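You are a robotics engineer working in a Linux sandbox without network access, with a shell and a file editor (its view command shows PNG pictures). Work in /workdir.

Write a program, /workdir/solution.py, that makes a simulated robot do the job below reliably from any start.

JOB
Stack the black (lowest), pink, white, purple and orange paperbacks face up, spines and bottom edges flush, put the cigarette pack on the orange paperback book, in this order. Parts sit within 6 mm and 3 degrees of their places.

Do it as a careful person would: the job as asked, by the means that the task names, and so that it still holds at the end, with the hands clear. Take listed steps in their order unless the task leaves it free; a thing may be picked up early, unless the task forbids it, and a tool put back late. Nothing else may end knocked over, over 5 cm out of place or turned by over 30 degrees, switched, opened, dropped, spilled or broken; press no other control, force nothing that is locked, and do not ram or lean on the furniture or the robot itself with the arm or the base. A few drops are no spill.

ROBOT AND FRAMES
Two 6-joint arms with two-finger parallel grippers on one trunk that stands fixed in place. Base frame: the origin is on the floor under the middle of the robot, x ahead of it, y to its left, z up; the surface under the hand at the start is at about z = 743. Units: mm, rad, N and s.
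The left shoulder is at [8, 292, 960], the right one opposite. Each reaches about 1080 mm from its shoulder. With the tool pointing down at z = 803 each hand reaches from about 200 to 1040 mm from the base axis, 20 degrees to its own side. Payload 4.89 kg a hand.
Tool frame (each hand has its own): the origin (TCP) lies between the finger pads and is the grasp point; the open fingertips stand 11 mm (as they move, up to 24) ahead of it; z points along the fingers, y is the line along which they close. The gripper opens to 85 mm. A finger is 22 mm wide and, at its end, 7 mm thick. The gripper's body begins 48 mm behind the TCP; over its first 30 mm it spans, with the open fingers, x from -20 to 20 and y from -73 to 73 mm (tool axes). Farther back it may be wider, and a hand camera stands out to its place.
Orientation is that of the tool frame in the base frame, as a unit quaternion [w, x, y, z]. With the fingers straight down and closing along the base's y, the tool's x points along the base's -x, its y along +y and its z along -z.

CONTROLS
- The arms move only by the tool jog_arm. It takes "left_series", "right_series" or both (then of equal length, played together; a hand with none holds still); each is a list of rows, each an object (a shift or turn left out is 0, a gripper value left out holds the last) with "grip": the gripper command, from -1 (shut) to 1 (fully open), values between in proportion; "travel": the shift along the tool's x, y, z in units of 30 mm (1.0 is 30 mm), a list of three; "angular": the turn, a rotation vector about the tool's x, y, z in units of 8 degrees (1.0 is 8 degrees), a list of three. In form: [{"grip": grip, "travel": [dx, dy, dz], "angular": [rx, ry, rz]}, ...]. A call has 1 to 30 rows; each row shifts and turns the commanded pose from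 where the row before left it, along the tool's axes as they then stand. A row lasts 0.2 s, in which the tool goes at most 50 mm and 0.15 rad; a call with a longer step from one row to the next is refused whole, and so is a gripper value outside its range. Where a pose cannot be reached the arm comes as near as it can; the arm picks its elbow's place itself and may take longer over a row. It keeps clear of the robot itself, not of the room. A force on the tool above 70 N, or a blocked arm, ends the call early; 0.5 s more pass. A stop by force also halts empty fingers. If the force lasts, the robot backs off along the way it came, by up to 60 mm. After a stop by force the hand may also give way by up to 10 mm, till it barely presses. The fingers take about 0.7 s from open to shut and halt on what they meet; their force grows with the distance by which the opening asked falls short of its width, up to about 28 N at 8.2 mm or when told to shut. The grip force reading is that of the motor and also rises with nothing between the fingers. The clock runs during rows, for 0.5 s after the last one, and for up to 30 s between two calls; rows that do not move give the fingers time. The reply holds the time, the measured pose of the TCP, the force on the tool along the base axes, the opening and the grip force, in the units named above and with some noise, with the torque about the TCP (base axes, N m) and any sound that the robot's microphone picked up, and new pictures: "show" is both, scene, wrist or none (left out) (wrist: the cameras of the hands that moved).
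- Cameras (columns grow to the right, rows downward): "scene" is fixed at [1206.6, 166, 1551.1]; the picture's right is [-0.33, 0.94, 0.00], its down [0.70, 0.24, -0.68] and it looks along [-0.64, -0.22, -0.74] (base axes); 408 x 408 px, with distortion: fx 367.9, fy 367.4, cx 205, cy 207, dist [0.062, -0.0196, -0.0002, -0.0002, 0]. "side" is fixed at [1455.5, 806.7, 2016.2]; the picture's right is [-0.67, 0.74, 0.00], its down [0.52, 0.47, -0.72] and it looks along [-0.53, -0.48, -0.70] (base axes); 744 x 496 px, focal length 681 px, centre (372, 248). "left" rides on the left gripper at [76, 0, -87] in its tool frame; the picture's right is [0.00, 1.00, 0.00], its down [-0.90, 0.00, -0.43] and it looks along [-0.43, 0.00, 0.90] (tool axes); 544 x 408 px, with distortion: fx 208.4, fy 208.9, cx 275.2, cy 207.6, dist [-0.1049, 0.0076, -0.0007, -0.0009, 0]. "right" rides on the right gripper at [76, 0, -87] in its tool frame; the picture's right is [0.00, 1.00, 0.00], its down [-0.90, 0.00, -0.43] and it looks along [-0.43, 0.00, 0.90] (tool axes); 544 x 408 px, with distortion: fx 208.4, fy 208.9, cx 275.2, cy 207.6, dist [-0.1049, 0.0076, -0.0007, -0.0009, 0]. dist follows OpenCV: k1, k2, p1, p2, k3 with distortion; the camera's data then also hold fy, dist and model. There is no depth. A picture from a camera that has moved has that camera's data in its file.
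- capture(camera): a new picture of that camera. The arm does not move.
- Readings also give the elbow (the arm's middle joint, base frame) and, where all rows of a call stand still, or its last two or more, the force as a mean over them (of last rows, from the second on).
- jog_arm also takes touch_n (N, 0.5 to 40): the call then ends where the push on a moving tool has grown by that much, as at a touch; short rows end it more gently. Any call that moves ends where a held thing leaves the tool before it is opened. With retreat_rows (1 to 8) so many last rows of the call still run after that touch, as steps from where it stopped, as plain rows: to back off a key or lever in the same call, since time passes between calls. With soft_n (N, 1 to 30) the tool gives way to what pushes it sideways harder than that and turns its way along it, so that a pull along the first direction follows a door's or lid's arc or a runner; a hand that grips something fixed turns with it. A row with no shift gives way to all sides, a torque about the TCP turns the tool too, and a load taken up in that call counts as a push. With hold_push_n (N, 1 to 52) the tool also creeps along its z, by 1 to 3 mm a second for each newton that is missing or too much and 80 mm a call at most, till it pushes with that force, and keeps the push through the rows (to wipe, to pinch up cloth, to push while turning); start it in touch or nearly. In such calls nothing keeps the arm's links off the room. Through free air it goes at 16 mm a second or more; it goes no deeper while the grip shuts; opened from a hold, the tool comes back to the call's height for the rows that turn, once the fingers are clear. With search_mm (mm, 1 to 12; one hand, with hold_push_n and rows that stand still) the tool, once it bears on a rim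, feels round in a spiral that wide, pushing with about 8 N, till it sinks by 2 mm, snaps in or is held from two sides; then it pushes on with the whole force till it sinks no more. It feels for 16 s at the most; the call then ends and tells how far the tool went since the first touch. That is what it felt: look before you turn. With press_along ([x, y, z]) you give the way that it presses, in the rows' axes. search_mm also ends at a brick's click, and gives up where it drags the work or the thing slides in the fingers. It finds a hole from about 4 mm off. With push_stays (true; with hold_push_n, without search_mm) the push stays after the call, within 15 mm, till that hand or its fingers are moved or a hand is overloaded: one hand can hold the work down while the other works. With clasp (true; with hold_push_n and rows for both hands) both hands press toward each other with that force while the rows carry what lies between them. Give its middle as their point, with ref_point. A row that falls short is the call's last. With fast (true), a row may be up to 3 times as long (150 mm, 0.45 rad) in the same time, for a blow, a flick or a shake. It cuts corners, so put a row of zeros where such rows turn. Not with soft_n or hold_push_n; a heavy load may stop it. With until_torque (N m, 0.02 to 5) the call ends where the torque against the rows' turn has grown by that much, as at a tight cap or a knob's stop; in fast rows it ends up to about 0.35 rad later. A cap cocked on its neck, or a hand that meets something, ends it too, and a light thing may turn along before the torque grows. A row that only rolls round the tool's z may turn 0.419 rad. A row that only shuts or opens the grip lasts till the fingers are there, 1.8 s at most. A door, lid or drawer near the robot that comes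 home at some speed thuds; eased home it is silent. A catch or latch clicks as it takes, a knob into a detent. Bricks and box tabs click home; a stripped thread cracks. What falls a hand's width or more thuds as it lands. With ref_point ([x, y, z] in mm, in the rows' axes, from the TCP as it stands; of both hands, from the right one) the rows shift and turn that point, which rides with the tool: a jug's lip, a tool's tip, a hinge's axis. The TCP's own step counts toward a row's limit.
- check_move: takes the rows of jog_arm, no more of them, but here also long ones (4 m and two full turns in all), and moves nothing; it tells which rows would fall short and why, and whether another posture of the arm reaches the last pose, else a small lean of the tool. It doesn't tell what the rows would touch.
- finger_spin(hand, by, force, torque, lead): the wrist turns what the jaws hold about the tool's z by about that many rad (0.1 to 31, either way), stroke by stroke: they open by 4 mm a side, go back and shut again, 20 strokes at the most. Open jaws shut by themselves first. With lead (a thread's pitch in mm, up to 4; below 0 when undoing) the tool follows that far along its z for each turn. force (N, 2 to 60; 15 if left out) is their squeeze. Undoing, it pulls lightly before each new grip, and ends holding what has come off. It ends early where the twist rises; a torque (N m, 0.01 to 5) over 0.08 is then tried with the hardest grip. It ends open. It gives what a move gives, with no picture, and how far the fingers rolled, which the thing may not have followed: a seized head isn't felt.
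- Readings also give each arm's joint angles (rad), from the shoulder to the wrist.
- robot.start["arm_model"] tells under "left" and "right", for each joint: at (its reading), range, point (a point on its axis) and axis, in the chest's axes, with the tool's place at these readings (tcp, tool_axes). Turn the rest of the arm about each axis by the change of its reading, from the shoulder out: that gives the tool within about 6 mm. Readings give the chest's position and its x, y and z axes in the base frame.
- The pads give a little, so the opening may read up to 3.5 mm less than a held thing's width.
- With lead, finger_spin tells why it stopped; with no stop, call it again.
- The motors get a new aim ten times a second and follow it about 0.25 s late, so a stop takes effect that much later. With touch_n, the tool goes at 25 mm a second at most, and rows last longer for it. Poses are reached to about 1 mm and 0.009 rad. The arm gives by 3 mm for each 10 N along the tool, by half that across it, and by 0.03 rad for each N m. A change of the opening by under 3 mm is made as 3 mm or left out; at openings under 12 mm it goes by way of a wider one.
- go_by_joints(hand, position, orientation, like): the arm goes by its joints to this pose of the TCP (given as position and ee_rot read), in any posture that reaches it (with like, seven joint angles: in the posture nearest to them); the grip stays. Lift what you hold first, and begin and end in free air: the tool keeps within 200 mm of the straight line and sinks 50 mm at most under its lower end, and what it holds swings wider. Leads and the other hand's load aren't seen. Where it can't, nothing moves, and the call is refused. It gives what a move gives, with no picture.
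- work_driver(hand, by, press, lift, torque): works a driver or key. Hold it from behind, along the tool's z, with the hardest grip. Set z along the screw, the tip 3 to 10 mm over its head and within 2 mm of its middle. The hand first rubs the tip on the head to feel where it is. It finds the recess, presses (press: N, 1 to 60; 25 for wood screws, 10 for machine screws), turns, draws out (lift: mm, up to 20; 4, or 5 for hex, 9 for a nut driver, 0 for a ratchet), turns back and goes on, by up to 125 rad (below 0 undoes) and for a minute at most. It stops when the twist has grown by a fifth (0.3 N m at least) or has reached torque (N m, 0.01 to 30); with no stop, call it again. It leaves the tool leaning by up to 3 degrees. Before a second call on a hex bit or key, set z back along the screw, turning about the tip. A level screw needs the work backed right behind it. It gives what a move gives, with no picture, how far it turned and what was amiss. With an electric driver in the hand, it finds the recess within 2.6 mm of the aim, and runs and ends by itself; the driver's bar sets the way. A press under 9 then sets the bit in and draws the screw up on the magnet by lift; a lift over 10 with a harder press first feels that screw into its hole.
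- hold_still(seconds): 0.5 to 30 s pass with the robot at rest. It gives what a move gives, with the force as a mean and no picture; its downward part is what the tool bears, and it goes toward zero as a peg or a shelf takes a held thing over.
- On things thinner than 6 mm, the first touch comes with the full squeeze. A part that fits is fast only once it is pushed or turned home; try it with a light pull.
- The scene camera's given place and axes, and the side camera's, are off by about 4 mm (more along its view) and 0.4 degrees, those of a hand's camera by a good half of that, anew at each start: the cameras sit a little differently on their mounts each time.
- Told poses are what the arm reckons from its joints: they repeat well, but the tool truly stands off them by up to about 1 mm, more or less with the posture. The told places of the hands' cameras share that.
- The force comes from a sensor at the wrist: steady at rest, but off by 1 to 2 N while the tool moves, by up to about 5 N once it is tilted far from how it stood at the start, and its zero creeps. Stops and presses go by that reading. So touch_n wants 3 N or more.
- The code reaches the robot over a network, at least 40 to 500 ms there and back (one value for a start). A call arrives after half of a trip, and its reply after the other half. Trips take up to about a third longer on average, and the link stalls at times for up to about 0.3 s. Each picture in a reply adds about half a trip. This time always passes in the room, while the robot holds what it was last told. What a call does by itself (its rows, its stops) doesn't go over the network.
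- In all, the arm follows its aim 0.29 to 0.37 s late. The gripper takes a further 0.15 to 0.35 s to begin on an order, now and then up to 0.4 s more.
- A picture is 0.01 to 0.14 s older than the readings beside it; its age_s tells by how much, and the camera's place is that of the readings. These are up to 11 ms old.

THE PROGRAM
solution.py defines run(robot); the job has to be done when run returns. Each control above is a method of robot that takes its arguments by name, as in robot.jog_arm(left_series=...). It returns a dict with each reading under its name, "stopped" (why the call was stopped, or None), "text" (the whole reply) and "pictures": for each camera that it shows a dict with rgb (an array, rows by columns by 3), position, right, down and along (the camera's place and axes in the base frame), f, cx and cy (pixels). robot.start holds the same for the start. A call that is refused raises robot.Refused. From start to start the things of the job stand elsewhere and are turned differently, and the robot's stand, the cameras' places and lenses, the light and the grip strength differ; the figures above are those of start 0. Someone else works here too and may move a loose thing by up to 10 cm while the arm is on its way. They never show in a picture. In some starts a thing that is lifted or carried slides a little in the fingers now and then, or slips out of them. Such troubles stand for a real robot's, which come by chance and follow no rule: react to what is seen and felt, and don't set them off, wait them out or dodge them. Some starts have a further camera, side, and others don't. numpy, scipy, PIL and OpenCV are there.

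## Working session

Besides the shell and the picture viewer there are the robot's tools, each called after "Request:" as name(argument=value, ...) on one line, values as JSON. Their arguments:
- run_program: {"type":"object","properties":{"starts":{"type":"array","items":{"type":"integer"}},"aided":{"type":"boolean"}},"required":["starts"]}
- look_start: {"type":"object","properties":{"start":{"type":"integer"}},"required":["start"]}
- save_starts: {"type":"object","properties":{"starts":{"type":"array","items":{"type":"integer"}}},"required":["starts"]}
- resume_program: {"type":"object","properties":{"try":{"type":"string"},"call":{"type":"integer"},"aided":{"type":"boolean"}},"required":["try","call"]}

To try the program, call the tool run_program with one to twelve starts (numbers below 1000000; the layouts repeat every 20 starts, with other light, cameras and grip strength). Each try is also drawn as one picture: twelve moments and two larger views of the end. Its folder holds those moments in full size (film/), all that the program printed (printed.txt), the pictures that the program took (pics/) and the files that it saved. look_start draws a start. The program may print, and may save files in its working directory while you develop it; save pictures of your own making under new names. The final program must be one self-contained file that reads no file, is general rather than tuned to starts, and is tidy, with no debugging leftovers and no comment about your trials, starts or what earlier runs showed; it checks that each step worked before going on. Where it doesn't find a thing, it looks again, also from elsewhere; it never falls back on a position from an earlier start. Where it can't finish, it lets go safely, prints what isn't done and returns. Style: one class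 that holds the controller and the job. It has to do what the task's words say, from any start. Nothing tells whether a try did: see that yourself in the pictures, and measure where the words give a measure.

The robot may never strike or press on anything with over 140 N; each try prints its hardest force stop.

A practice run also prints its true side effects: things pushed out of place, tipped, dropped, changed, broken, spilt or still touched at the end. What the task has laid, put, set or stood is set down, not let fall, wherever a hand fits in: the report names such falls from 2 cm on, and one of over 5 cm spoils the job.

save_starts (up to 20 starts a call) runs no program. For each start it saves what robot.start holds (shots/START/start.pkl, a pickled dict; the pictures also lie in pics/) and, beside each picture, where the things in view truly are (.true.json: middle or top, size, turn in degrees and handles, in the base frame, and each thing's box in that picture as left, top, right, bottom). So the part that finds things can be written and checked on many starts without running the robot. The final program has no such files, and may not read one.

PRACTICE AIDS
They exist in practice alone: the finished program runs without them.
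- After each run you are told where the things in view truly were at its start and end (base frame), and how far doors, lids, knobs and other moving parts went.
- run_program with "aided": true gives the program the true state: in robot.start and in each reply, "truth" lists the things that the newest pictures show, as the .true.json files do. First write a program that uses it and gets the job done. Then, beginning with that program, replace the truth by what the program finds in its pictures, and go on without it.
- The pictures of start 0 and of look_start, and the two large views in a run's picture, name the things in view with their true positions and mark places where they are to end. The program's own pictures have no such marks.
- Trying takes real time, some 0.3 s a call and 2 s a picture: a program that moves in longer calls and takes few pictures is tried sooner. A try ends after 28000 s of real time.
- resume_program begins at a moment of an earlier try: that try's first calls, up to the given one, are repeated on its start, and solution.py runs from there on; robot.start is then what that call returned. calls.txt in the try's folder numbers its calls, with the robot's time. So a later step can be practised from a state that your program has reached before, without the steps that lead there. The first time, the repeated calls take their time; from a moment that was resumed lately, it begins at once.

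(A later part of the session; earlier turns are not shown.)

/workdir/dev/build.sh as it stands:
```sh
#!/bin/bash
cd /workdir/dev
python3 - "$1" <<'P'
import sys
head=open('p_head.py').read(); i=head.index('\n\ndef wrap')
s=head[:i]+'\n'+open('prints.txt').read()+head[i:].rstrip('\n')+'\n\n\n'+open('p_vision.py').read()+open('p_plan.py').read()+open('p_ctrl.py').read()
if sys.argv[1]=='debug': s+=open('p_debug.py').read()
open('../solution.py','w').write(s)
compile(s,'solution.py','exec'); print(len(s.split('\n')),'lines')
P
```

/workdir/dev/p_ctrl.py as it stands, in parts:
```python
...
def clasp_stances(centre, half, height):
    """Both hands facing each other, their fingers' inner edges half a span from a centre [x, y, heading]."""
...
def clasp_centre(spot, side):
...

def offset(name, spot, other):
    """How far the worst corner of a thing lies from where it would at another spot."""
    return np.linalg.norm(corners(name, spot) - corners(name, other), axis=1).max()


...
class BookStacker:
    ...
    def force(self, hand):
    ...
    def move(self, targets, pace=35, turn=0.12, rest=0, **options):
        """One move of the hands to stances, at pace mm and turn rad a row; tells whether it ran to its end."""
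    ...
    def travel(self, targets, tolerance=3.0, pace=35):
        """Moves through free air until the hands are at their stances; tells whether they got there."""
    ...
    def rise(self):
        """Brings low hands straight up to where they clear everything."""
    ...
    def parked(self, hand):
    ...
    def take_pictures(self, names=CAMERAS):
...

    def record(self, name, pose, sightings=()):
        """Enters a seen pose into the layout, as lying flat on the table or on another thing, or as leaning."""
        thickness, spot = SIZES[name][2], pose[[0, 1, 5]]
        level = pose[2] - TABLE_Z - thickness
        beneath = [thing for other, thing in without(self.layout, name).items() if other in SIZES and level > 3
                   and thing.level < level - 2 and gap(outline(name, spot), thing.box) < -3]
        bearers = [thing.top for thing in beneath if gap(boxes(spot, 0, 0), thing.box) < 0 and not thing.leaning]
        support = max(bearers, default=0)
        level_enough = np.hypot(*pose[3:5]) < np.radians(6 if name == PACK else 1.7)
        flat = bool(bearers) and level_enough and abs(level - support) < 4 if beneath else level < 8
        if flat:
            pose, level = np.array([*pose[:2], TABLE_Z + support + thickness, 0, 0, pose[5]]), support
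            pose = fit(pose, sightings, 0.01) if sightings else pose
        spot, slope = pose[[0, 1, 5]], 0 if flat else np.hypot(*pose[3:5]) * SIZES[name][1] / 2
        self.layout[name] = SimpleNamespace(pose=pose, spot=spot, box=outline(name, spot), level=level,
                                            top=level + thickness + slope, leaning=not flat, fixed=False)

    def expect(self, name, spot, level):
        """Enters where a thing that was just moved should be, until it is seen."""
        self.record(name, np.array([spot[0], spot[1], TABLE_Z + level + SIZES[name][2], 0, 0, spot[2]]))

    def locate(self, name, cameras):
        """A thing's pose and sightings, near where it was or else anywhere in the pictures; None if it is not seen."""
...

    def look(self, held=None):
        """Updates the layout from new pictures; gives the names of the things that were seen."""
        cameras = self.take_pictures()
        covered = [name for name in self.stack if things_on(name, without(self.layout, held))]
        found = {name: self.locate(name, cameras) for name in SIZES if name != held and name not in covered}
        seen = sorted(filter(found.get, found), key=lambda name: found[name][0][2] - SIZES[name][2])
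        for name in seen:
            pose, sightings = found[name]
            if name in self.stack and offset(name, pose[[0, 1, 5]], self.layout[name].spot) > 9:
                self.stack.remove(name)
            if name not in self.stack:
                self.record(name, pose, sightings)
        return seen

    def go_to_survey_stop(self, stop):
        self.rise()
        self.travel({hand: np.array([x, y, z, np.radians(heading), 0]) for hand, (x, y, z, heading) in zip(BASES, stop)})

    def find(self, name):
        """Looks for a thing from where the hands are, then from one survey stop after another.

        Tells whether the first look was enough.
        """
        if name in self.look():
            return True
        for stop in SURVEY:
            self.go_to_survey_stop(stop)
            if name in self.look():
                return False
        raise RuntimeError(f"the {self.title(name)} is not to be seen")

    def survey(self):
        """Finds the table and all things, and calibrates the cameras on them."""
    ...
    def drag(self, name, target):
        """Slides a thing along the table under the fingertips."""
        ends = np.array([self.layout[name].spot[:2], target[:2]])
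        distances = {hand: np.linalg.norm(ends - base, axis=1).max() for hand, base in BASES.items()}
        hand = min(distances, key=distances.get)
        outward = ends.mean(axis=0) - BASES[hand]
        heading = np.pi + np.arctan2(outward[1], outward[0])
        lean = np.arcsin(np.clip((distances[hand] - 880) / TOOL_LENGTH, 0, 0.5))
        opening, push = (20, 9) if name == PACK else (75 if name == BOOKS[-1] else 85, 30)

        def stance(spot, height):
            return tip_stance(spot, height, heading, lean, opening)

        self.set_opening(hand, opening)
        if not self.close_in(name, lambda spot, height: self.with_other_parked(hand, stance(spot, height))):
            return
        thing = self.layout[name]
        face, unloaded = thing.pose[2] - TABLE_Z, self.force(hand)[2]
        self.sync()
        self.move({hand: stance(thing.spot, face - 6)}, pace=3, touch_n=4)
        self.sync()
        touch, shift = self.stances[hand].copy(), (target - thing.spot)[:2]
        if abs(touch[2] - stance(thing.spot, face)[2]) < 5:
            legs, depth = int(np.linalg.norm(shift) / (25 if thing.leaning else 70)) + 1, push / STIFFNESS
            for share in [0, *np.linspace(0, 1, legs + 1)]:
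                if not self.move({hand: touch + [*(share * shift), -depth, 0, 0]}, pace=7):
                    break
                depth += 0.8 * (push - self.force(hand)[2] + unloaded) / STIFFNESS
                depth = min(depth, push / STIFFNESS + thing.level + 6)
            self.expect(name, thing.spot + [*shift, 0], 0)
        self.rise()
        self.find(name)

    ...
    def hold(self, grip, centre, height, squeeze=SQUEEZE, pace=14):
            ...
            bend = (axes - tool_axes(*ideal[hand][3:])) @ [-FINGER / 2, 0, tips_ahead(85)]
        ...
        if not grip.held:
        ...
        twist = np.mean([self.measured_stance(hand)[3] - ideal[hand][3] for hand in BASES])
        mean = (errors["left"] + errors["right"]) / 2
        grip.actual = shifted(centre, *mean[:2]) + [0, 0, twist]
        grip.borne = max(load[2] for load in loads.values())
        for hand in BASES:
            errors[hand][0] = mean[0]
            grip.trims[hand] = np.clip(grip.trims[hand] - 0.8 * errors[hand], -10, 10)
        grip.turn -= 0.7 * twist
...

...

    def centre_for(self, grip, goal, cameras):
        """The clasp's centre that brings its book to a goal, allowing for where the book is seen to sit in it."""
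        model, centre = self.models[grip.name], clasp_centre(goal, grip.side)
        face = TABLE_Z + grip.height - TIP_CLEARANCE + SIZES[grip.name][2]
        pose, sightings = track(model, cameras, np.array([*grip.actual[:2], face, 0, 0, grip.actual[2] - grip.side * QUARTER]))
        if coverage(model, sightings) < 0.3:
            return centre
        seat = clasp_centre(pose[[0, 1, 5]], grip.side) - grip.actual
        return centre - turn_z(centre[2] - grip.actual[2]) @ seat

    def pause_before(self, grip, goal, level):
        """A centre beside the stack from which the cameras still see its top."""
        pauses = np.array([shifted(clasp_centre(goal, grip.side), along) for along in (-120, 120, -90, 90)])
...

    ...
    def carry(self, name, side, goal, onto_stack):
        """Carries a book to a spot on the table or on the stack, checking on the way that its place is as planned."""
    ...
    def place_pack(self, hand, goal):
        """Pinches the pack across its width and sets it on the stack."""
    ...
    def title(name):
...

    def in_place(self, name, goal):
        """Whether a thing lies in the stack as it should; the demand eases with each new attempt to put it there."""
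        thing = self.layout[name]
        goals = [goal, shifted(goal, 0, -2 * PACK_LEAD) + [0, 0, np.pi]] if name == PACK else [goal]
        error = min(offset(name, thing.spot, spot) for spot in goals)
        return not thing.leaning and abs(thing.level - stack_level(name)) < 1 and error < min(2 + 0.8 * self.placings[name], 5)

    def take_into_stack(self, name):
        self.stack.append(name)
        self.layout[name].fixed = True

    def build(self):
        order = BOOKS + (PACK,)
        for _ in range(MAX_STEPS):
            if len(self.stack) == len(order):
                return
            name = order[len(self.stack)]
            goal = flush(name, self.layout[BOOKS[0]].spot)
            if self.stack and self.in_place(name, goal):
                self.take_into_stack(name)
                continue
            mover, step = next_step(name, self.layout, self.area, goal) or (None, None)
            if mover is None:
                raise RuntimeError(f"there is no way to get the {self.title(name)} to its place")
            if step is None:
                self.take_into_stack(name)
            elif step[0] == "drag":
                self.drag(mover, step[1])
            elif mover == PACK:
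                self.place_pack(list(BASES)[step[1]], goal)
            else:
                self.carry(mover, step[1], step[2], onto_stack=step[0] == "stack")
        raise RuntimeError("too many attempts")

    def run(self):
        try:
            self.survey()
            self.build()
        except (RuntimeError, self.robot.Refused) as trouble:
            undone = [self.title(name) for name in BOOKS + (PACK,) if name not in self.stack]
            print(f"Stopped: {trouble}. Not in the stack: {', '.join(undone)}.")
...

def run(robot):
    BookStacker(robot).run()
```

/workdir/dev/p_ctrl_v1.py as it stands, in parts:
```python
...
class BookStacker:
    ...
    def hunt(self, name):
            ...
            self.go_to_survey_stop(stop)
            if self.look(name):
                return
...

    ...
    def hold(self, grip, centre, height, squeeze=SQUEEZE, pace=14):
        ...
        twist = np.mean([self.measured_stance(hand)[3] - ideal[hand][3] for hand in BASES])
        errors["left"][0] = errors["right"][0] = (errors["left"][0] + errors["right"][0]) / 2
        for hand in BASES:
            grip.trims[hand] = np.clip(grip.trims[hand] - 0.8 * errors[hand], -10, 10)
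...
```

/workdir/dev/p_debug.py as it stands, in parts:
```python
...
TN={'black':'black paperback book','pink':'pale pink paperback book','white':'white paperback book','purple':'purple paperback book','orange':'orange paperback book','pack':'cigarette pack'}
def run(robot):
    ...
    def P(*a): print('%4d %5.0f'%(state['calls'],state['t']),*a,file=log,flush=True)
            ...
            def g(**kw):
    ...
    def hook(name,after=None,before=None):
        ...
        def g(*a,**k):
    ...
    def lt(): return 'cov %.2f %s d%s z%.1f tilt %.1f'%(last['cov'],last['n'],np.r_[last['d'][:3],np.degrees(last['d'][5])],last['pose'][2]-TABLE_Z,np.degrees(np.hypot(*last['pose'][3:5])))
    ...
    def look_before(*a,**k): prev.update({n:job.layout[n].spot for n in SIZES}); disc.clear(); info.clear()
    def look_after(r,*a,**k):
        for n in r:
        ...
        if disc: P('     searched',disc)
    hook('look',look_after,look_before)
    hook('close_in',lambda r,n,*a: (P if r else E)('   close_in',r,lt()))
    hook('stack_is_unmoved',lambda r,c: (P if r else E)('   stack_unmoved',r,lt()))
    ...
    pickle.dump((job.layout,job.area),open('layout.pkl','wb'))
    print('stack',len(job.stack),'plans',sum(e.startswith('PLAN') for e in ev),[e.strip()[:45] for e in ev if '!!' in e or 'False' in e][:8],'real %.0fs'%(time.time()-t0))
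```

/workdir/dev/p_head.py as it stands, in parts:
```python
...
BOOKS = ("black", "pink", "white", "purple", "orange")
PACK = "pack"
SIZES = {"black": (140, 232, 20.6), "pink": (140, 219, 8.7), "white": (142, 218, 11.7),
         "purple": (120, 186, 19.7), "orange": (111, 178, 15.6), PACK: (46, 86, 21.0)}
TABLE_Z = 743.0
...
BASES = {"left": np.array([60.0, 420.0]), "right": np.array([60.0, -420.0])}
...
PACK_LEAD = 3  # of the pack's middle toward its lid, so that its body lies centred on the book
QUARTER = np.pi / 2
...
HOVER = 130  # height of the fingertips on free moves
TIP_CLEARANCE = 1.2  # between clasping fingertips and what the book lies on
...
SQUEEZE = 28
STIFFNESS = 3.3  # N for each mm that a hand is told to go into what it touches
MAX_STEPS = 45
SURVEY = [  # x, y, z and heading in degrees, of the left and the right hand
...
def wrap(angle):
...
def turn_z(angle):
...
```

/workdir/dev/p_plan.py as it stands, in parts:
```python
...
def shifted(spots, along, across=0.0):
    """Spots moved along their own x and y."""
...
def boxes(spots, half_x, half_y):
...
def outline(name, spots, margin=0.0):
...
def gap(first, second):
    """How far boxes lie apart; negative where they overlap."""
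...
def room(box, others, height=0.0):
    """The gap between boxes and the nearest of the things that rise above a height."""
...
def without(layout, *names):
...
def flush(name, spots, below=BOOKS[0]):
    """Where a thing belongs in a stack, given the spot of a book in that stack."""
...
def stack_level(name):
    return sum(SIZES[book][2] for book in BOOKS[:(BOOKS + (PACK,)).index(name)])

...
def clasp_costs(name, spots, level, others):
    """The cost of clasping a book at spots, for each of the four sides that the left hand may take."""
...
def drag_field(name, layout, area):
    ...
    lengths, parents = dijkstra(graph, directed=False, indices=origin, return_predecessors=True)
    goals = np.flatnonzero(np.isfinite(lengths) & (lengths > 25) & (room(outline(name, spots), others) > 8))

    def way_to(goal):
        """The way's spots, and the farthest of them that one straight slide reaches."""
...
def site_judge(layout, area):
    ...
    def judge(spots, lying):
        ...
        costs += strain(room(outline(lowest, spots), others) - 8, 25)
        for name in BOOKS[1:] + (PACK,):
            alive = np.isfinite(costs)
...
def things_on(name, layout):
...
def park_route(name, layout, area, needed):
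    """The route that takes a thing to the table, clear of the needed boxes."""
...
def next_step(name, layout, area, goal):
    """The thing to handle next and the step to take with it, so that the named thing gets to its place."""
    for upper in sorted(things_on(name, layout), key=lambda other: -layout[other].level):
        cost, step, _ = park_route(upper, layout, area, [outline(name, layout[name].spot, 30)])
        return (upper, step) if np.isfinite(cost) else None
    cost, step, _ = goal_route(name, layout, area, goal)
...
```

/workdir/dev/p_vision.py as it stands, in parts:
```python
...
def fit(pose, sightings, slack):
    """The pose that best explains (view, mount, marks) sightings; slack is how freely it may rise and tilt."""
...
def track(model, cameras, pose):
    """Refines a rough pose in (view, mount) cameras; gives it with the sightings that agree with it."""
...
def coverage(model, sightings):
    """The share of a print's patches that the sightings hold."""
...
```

```bash
cd /workdir; python3 - <<'P'
s=open('dev/p_ctrl.py').read()
def between(a,b,new):
    global s
    i=s.index(a); j=s.index(b,i); s=s[:i]+new+s[j:]
def rep(a,b):
    global s
    assert a in s,a
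    s=s.replace(a,b)
between("    def record(","    def expect(",'''    def record(self, name, pose, sightings=()):
        """Enters a seen pose into the layout, as lying flat on the table or on another thing, or as leaning."""
        thickness, spot = SIZES[name][2], spot_of(pose)
        level, tilt = pose[2] - TABLE_Z - thickness, np.hypot(*pose[3:5])
        beneath = [thing for other, thing in without(self.layout, name).items()
                   if other in SIZES and level > thing.level + 2 and gap(outline(name, spot), thing.box) < 4]
        support = max([thing.top for thing in beneath if gap(boxes(spot, 0, 0), thing.box) < -3], default=0)
        if all(thing.top <= support and not thing.leaning for thing in beneath):
            flat = abs(level - support) < 8
        else:
            flat = abs(level - support) < 3.5 and tilt < np.radians(6 if name == PACK else 1.5)
        if flat:
            pose, level, tilt = np.array([*pose[:2], TABLE_Z + support + thickness, 0, 0, pose[5]]), support, 0
            pose = fit(pose, sightings, 0.01) if sightings else pose
        self.layout[name] = SimpleNamespace(
            pose=pose, spot=spot_of(pose), box=outline(name, spot_of(pose)), level=level,
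            top=level + thickness + tilt * SIZES[name][1] / 2, leaning=not flat, fixed=False)

''')
between("    def look(","    def go_to_survey_stop",'''    def look(self, target=None, held=None):
        """Updates the target and all things that have moved from new pictures; tells whether the target was seen."""
        cameras = self.take_pictures()
        covered = [name for name in self.stack if things_on(name, without(self.layout, held))]
        found = {name: self.locate(name, cameras) for name in SIZES if name != held and name not in covered}
        for name in sorted(filter(found.get, found), key=lambda name: found[name][0][2] - SIZES[name][2]):
            (pose, sightings), thing = found[name], self.layout[name]
            moved = offset(name, spot_of(fit(thing.pose, sightings, 0.01)), thing.spot)
            if name == target or moved > (8 if name in self.stack else 4):
                self.stack = [other for other in self.stack if other != name]
                self.record(name, pose, sightings)
        return found.get(target) is not None

''')
s=s.replace("if name in self.look():","if self.look(name):")
import re
s=re.sub(r"(poses\[\w+\]|pose)\[\[0, 1, 5\]\]",r"spot_of(\1)",s)
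rep("def offset(name, spot, other):",'''def spot_of(pose):
    return pose[[0, 1, 5]]


def offset(name, spot, other):''')
between("            legs, depth = int(np.linalg.norm(shift)","            self.expect(name, thing.spot + [*shift, 0], 0)",'''            stroke = shift * (1 + DRAG_LAG * push / np.linalg.norm(shift))
            legs, depth = int(np.linalg.norm(stroke) / (25 if thing.leaning else 70)) + 1, push / PRESS_STIFFNESS
            for share in np.linspace(0, 1, legs + 1):
                if not self.move({hand: touch + [*(share * stroke), -depth, 0, 0]}, pace=7):
                    break
                depth += 0.8 * (push - self.force(hand)[2] + unloaded) / PRESS_STIFFNESS
                depth = min(depth, push / PRESS_STIFFNESS + thing.level + 5)
''')
rep('(75 if name == BOOKS[-1] else 85, 30)','(75 if name == BOOKS[-1] else 85, 28)')
s=s.replace("/ STIFFNESS","/ CLASP_STIFFNESS")
between("    def centre_for(","    def pause_before(",'''    def centre_for(self, grip, goal, cameras):
        """The clasp's centre that brings its book to a goal, allowing for it if the book has slid in the fingers."""
        model, centre = self.models[grip.name], clasp_centre(goal, grip.side)
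        face = TABLE_Z + grip.height - TIP_CLEARANCE + SIZES[grip.name][2]
        due = np.array([*grip.centre[:2], face, 0, 0, grip.centre[2] - grip.side * QUARTER])
        pose, sightings = track(model, cameras, due)
        slid = clasp_centre(spot_of(pose), grip.side) - grip.centre
        if coverage(model, sightings) < 0.3 or np.linalg.norm(slid[:2]) < 3:
            return centre
        return centre - turn_z(centre[2] - grip.centre[2]) @ (slid * [1, 1, 0])

''')
rep('''        mean = (errors["left"] + errors["right"]) / 2
        grip.actual = shifted(centre, *mean[:2]) + [0, 0, twist]
''','''        errors["left"][0] = errors["right"][0] = (errors["left"][0] + errors["right"][0]) / 2
''')
rep("            errors[hand][0] = mean[0]\n","")
between("    def in_place(","def run(robot):",'''    def in_place(self, name, goal):
        """Whether a thing lies in the stack as it should; the demand eases a little with each new attempt."""
        thing = self.layout[name]
        goals = [goal, shifted(goal, 0, -2 * PACK_LEAD) + [0, 0, np.pi]] if name == PACK else [goal]
        error = min(max(np.linalg.norm((thing.spot - spot)[:2]) / 2.5, abs(wrap(thing.spot - spot)[2]) / np.radians(1.3))
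                    for spot in goals)
        eased = min(1 + 0.25 * max(self.placings[name] - 1, 0), 1.7)
        return not thing.leaning and abs(thing.level - stack_level(name)) < 1 and error < eased

    def take_into_stack(self, name):
        self.stack.append(name)
        self.layout[name].fixed = True

    def found_stack(self, name):
        """Measures the lowest book from where the others will be measured, and starts the stack if it lies as planned."""
        planned = self.layout[name]
        side = np.argmin(clasp_costs(name, planned.spot, 0, {}))
        self.rise()
        self.travel(clasp_stances(clasp_centre(planned.spot, side), SIZES[name][side % 2] / 2, HOVER), tolerance=10)
        if self.find(name) and not self.layout[name].leaning and offset(name, self.layout[name].spot, planned.spot) < 9:
            self.take_into_stack(name)

    def build(self):
        for _ in range(MAX_STEPS):
            name = ORDER[len(self.stack)]
            goal = flush(name, self.layout[BOOKS[0]].spot)
            if self.stack and self.in_place(name, goal):
                self.take_into_stack(name)
                if name == PACK:
                    return
                continue
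            mover, step = next_step(name, self.layout, self.area, goal) or (None, None)
            if mover is None:
                raise RuntimeError(f"there is no way to get the {self.title(name)} to its place")
            if step is None:
                self.found_stack(name)
            elif step[0] == "drag":
                self.drag(mover, step[1])
            elif mover == PACK:
                self.place_pack(list(BASES)[step[1]], goal)
            else:
                self.carry(mover, step[1], step[2], onto_stack=step[0] == "stack")
        raise RuntimeError("too many attempts")

    def run(self):
        try:
            self.survey()
            self.build()
        except (RuntimeError, self.robot.Refused) as trouble:
            undone = [self.title(name) for name in ORDER if name not in self.stack]
            print(f"Stopped: {trouble}. Not in the stack: {', '.join(undone)}.")
        self.rise()
        self.travel({hand: self.parked(hand) for hand in BASES}, tolerance=10)


''')
open('dev/p_ctrl.py','w').write(s)

s=open('dev/p_plan.py').read()
s=s.replace("(BOOKS + (PACK,))","ORDER").replace("BOOKS[1:] + (PACK,)","ORDER[1:]")
rep("(room(outline(name, spots), others) > 8))\n\n    def way_to","(room(outline(name, spots), others) > landing))\n\n    def way_to")
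rep("    goals = np.flatnonzero(np.isfinite(lengths)","    landing = 20 if layout[name].leaning else 8\n    goals = np.flatnonzero(np.isfinite(lengths)")
rep("        return (upper, step) if np.isfinite(cost) else None","        if step is not None:\n            return upper, step")
rep("        cost, step, _ = park_route(upper,","        _, step, _ = park_route(upper,")
open('dev/p_plan.py','w').write(s)

s=open('dev/p_head.py').read()
between('SIZES = {','TABLE_Z','''ORDER = BOOKS + (PACK,)
SIZES = {"black": (140, 232, 20.9), "pink": (140, 219, 9.0), "white": (142, 218, 12.0),
         "purple": (120, 186, 20.0), "orange": (111, 178, 15.9), PACK: (46, 86, 21.0)}
''')
between('STIFFNESS = 3.3','MAX_STEPS','''CLASP_STIFFNESS = 3.3  # N for each mm that a hand is told to go into a book's edge
PRESS_STIFFNESS = 2.2  # the same for fingertips on a cover
DRAG_LAG = 0.3  # by which a slid thing stays behind the hand, for each N that presses it
''')
open('dev/p_head.py','w').write(s)

s=open('dev/p_debug.py').read()
between("    def look_after(","    hook('look'",'''    def look_after(r,target=None,held=None):
        for n in info:
            o=offset(n,prev[n],job.layout[n].spot)
            if n==target or o>0: P('     see',r,thing(n),info[n],'moved %.1f'%o)
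        if disc: P('     searched',disc)
''')
rep("    hook('close_in',lambda r,n,*a: (P if r else E)('   close_in',r,lt()))","    hook('close_in',lambda r,n,*a: (P if r else E)('   close_in',r,n,lt()))")
rep("    print('stack',len(job.stack)","""    if all(v in T for v in TN.values()):
        S={n:np.array([*T[TN[n]]['centre'][:2],np.radians(T[TN[n]]['yaw'])]) for n in SIZES}
        print('errors',' '.join('%.1f/%.0f'%(np.linalg.norm((S[n]-g)[:2]),np.degrees(wrap(S[n][2]-g[2]))) for n in ORDER[1:] for g in [flush(n,S['black']) if n!=PACK else S['orange']]))
    print('stack',len(job.stack)""")
open('dev/p_debug.py','w').write(s)
P
dev/build.sh debug; cat dev/tp.py
```

```text
1316 lines
import sys,pickle,time
for f in ('p_head.py','p_plan.py'): exec(open('/workdir/dev/'+f).read())
np.set_printoptions(precision=0,suppress=True,linewidth=200)
L=pickle.load(open('/workdir/dev/layouts.pkl','rb'))
def sim(i,seed=0,verbose=False):
    rng=np.random.default_rng(seed); C,sp=L[i]; sp={n:s.copy() for n,s in sp.items()}
    if seed:
        d=np.r_[rng.uniform(-25,25,2),0]; C=C+d[:2]; sp={n:s+d for n,s in sp.items()}
        for n in ('purple','orange','pack','white'):
            for _ in range(20):
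                s=sp[n]+[*rng.uniform(-40,40,2),rng.uniform(-3.14,3.14) if n!='white' else rng.uniform(-.2,.2)]
                if min(gap(outline(n,s),outline(m,sp[m])) for m in sp if m!=n)>5 and (n in('purple','orange') or np.linalg.norm(s[:2]-C)<255): sp[n]=s; break
    pts=np.vstack([C+RIM[1]*unit(np.radians(np.arange(0,360,10)))]+[corners(n,sp[n]) for n in ('purple','orange')])
    area=work_area(C,{n:SimpleNamespace(spot=s) for n,s in sp.items()})
    stack=[]; log=[]; t0=time.time(); tmax=0
    for it in range(25):
        if len(stack)==6: break
        lay={}
        for n in sp:
            lean=n=='black' and n not in stack and gap(outline(n,sp[n]),outline('pink',sp['pink']))<0
            lv=stack_level(n) if n in stack else (7 if lean else 0)
            lay[n]=SimpleNamespace(spot=sp[n],box=outline(n,sp[n]),level=lv,top=lv+SIZES[n][2],leaning=lean,fixed=n in stack)
        n=(BOOKS+(PACK,))[len(stack)]
        t1=time.time(); r=next_step(n,lay,area,flush(n,sp['black'])); tmax=max(tmax,time.time()-t1)
        if r is None: log.append('FAIL '+n); break
        m,st=r
        if st is None: stack.append(m); log.append('site%s'%np.r_[sp[m][:2],np.degrees(sp[m][2])].round().astype(int)); continue
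        if st[0]=='drag':
            d=(st[1]-sp[m])*rng.uniform(.88,1); sp[m]=sp[m]+d+[0,0,rng.normal(0,.02)]; log.append('%s:drag%s'%(m[:2],d[:2].round().astype(int)))
        else:
            a=lambda s:np.degrees(wrap(s[2]+st[1]*QUARTER-QUARTER))
            log.append('%s:%s%d'%(m[:2],st[0][0].upper(),st[1])+('(%d>%d)'%(a(sp[m]),a(st[2])) if m!=PACK else '')); sp[m]=st[2]+[*rng.normal(0,.7,2),0]
            if st[0]=='stack': stack.append(m)
    ok=len(stack)==6
    if not ok: pickle.dump((n,lay,area),open(f'/tmp/fail_{i}_{seed}.pkl','wb'))
    if verbose or not ok: print(i,seed,'OK' if ok else 'FAIL',len(log)-1,'%.0fs/%.0fs'%(time.time()-t0,tmax),' '.join(log),flush=True)
    return ok,len(log)-1
if __name__=='__main__':
    seed=int(sys.argv[1]); ids=list(map(int,sys.argv[2:])) or range(20)
    R=[sim(i,seed,True if seed==0 or sys.argv[2:] else False) for i in ids]; print(sum(r[0] for r in R),np.mean([r[1] for r in R]))

def draw(lay,area,size=1):
    im=np.full((1000,700,3),255,'u1'); P=lambda p:np.int32(np.stack([p[...,0]-350+0*p[...,0],550-p[...,1]],-1))
    X,Y=np.meshgrid(np.arange(700)+350,550-np.arange(1000)); G=np.dstack([X,Y]).astype(float)
    im[depth_inside(area,G)>0]=225
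    for b in BASES.values(): cv2.circle(im,tuple(map(int,P(b))),900,(0,150,0),1)
    col=dict(black=(0,0,0),pink=(200,150,255),white=(200,200,0),purple=(160,0,120),orange=(0,120,255),pack=(0,120,0))
    for n,t in lay.items():
        c=corners(n,t.spot)[[0,1,3,2]]; cv2.polylines(im,[P(c)],True,col[n],2); cv2.line(im,tuple(map(int,P(c[0]))),tuple(map(int,P(c[1]))),col[n],5)
    return im
```

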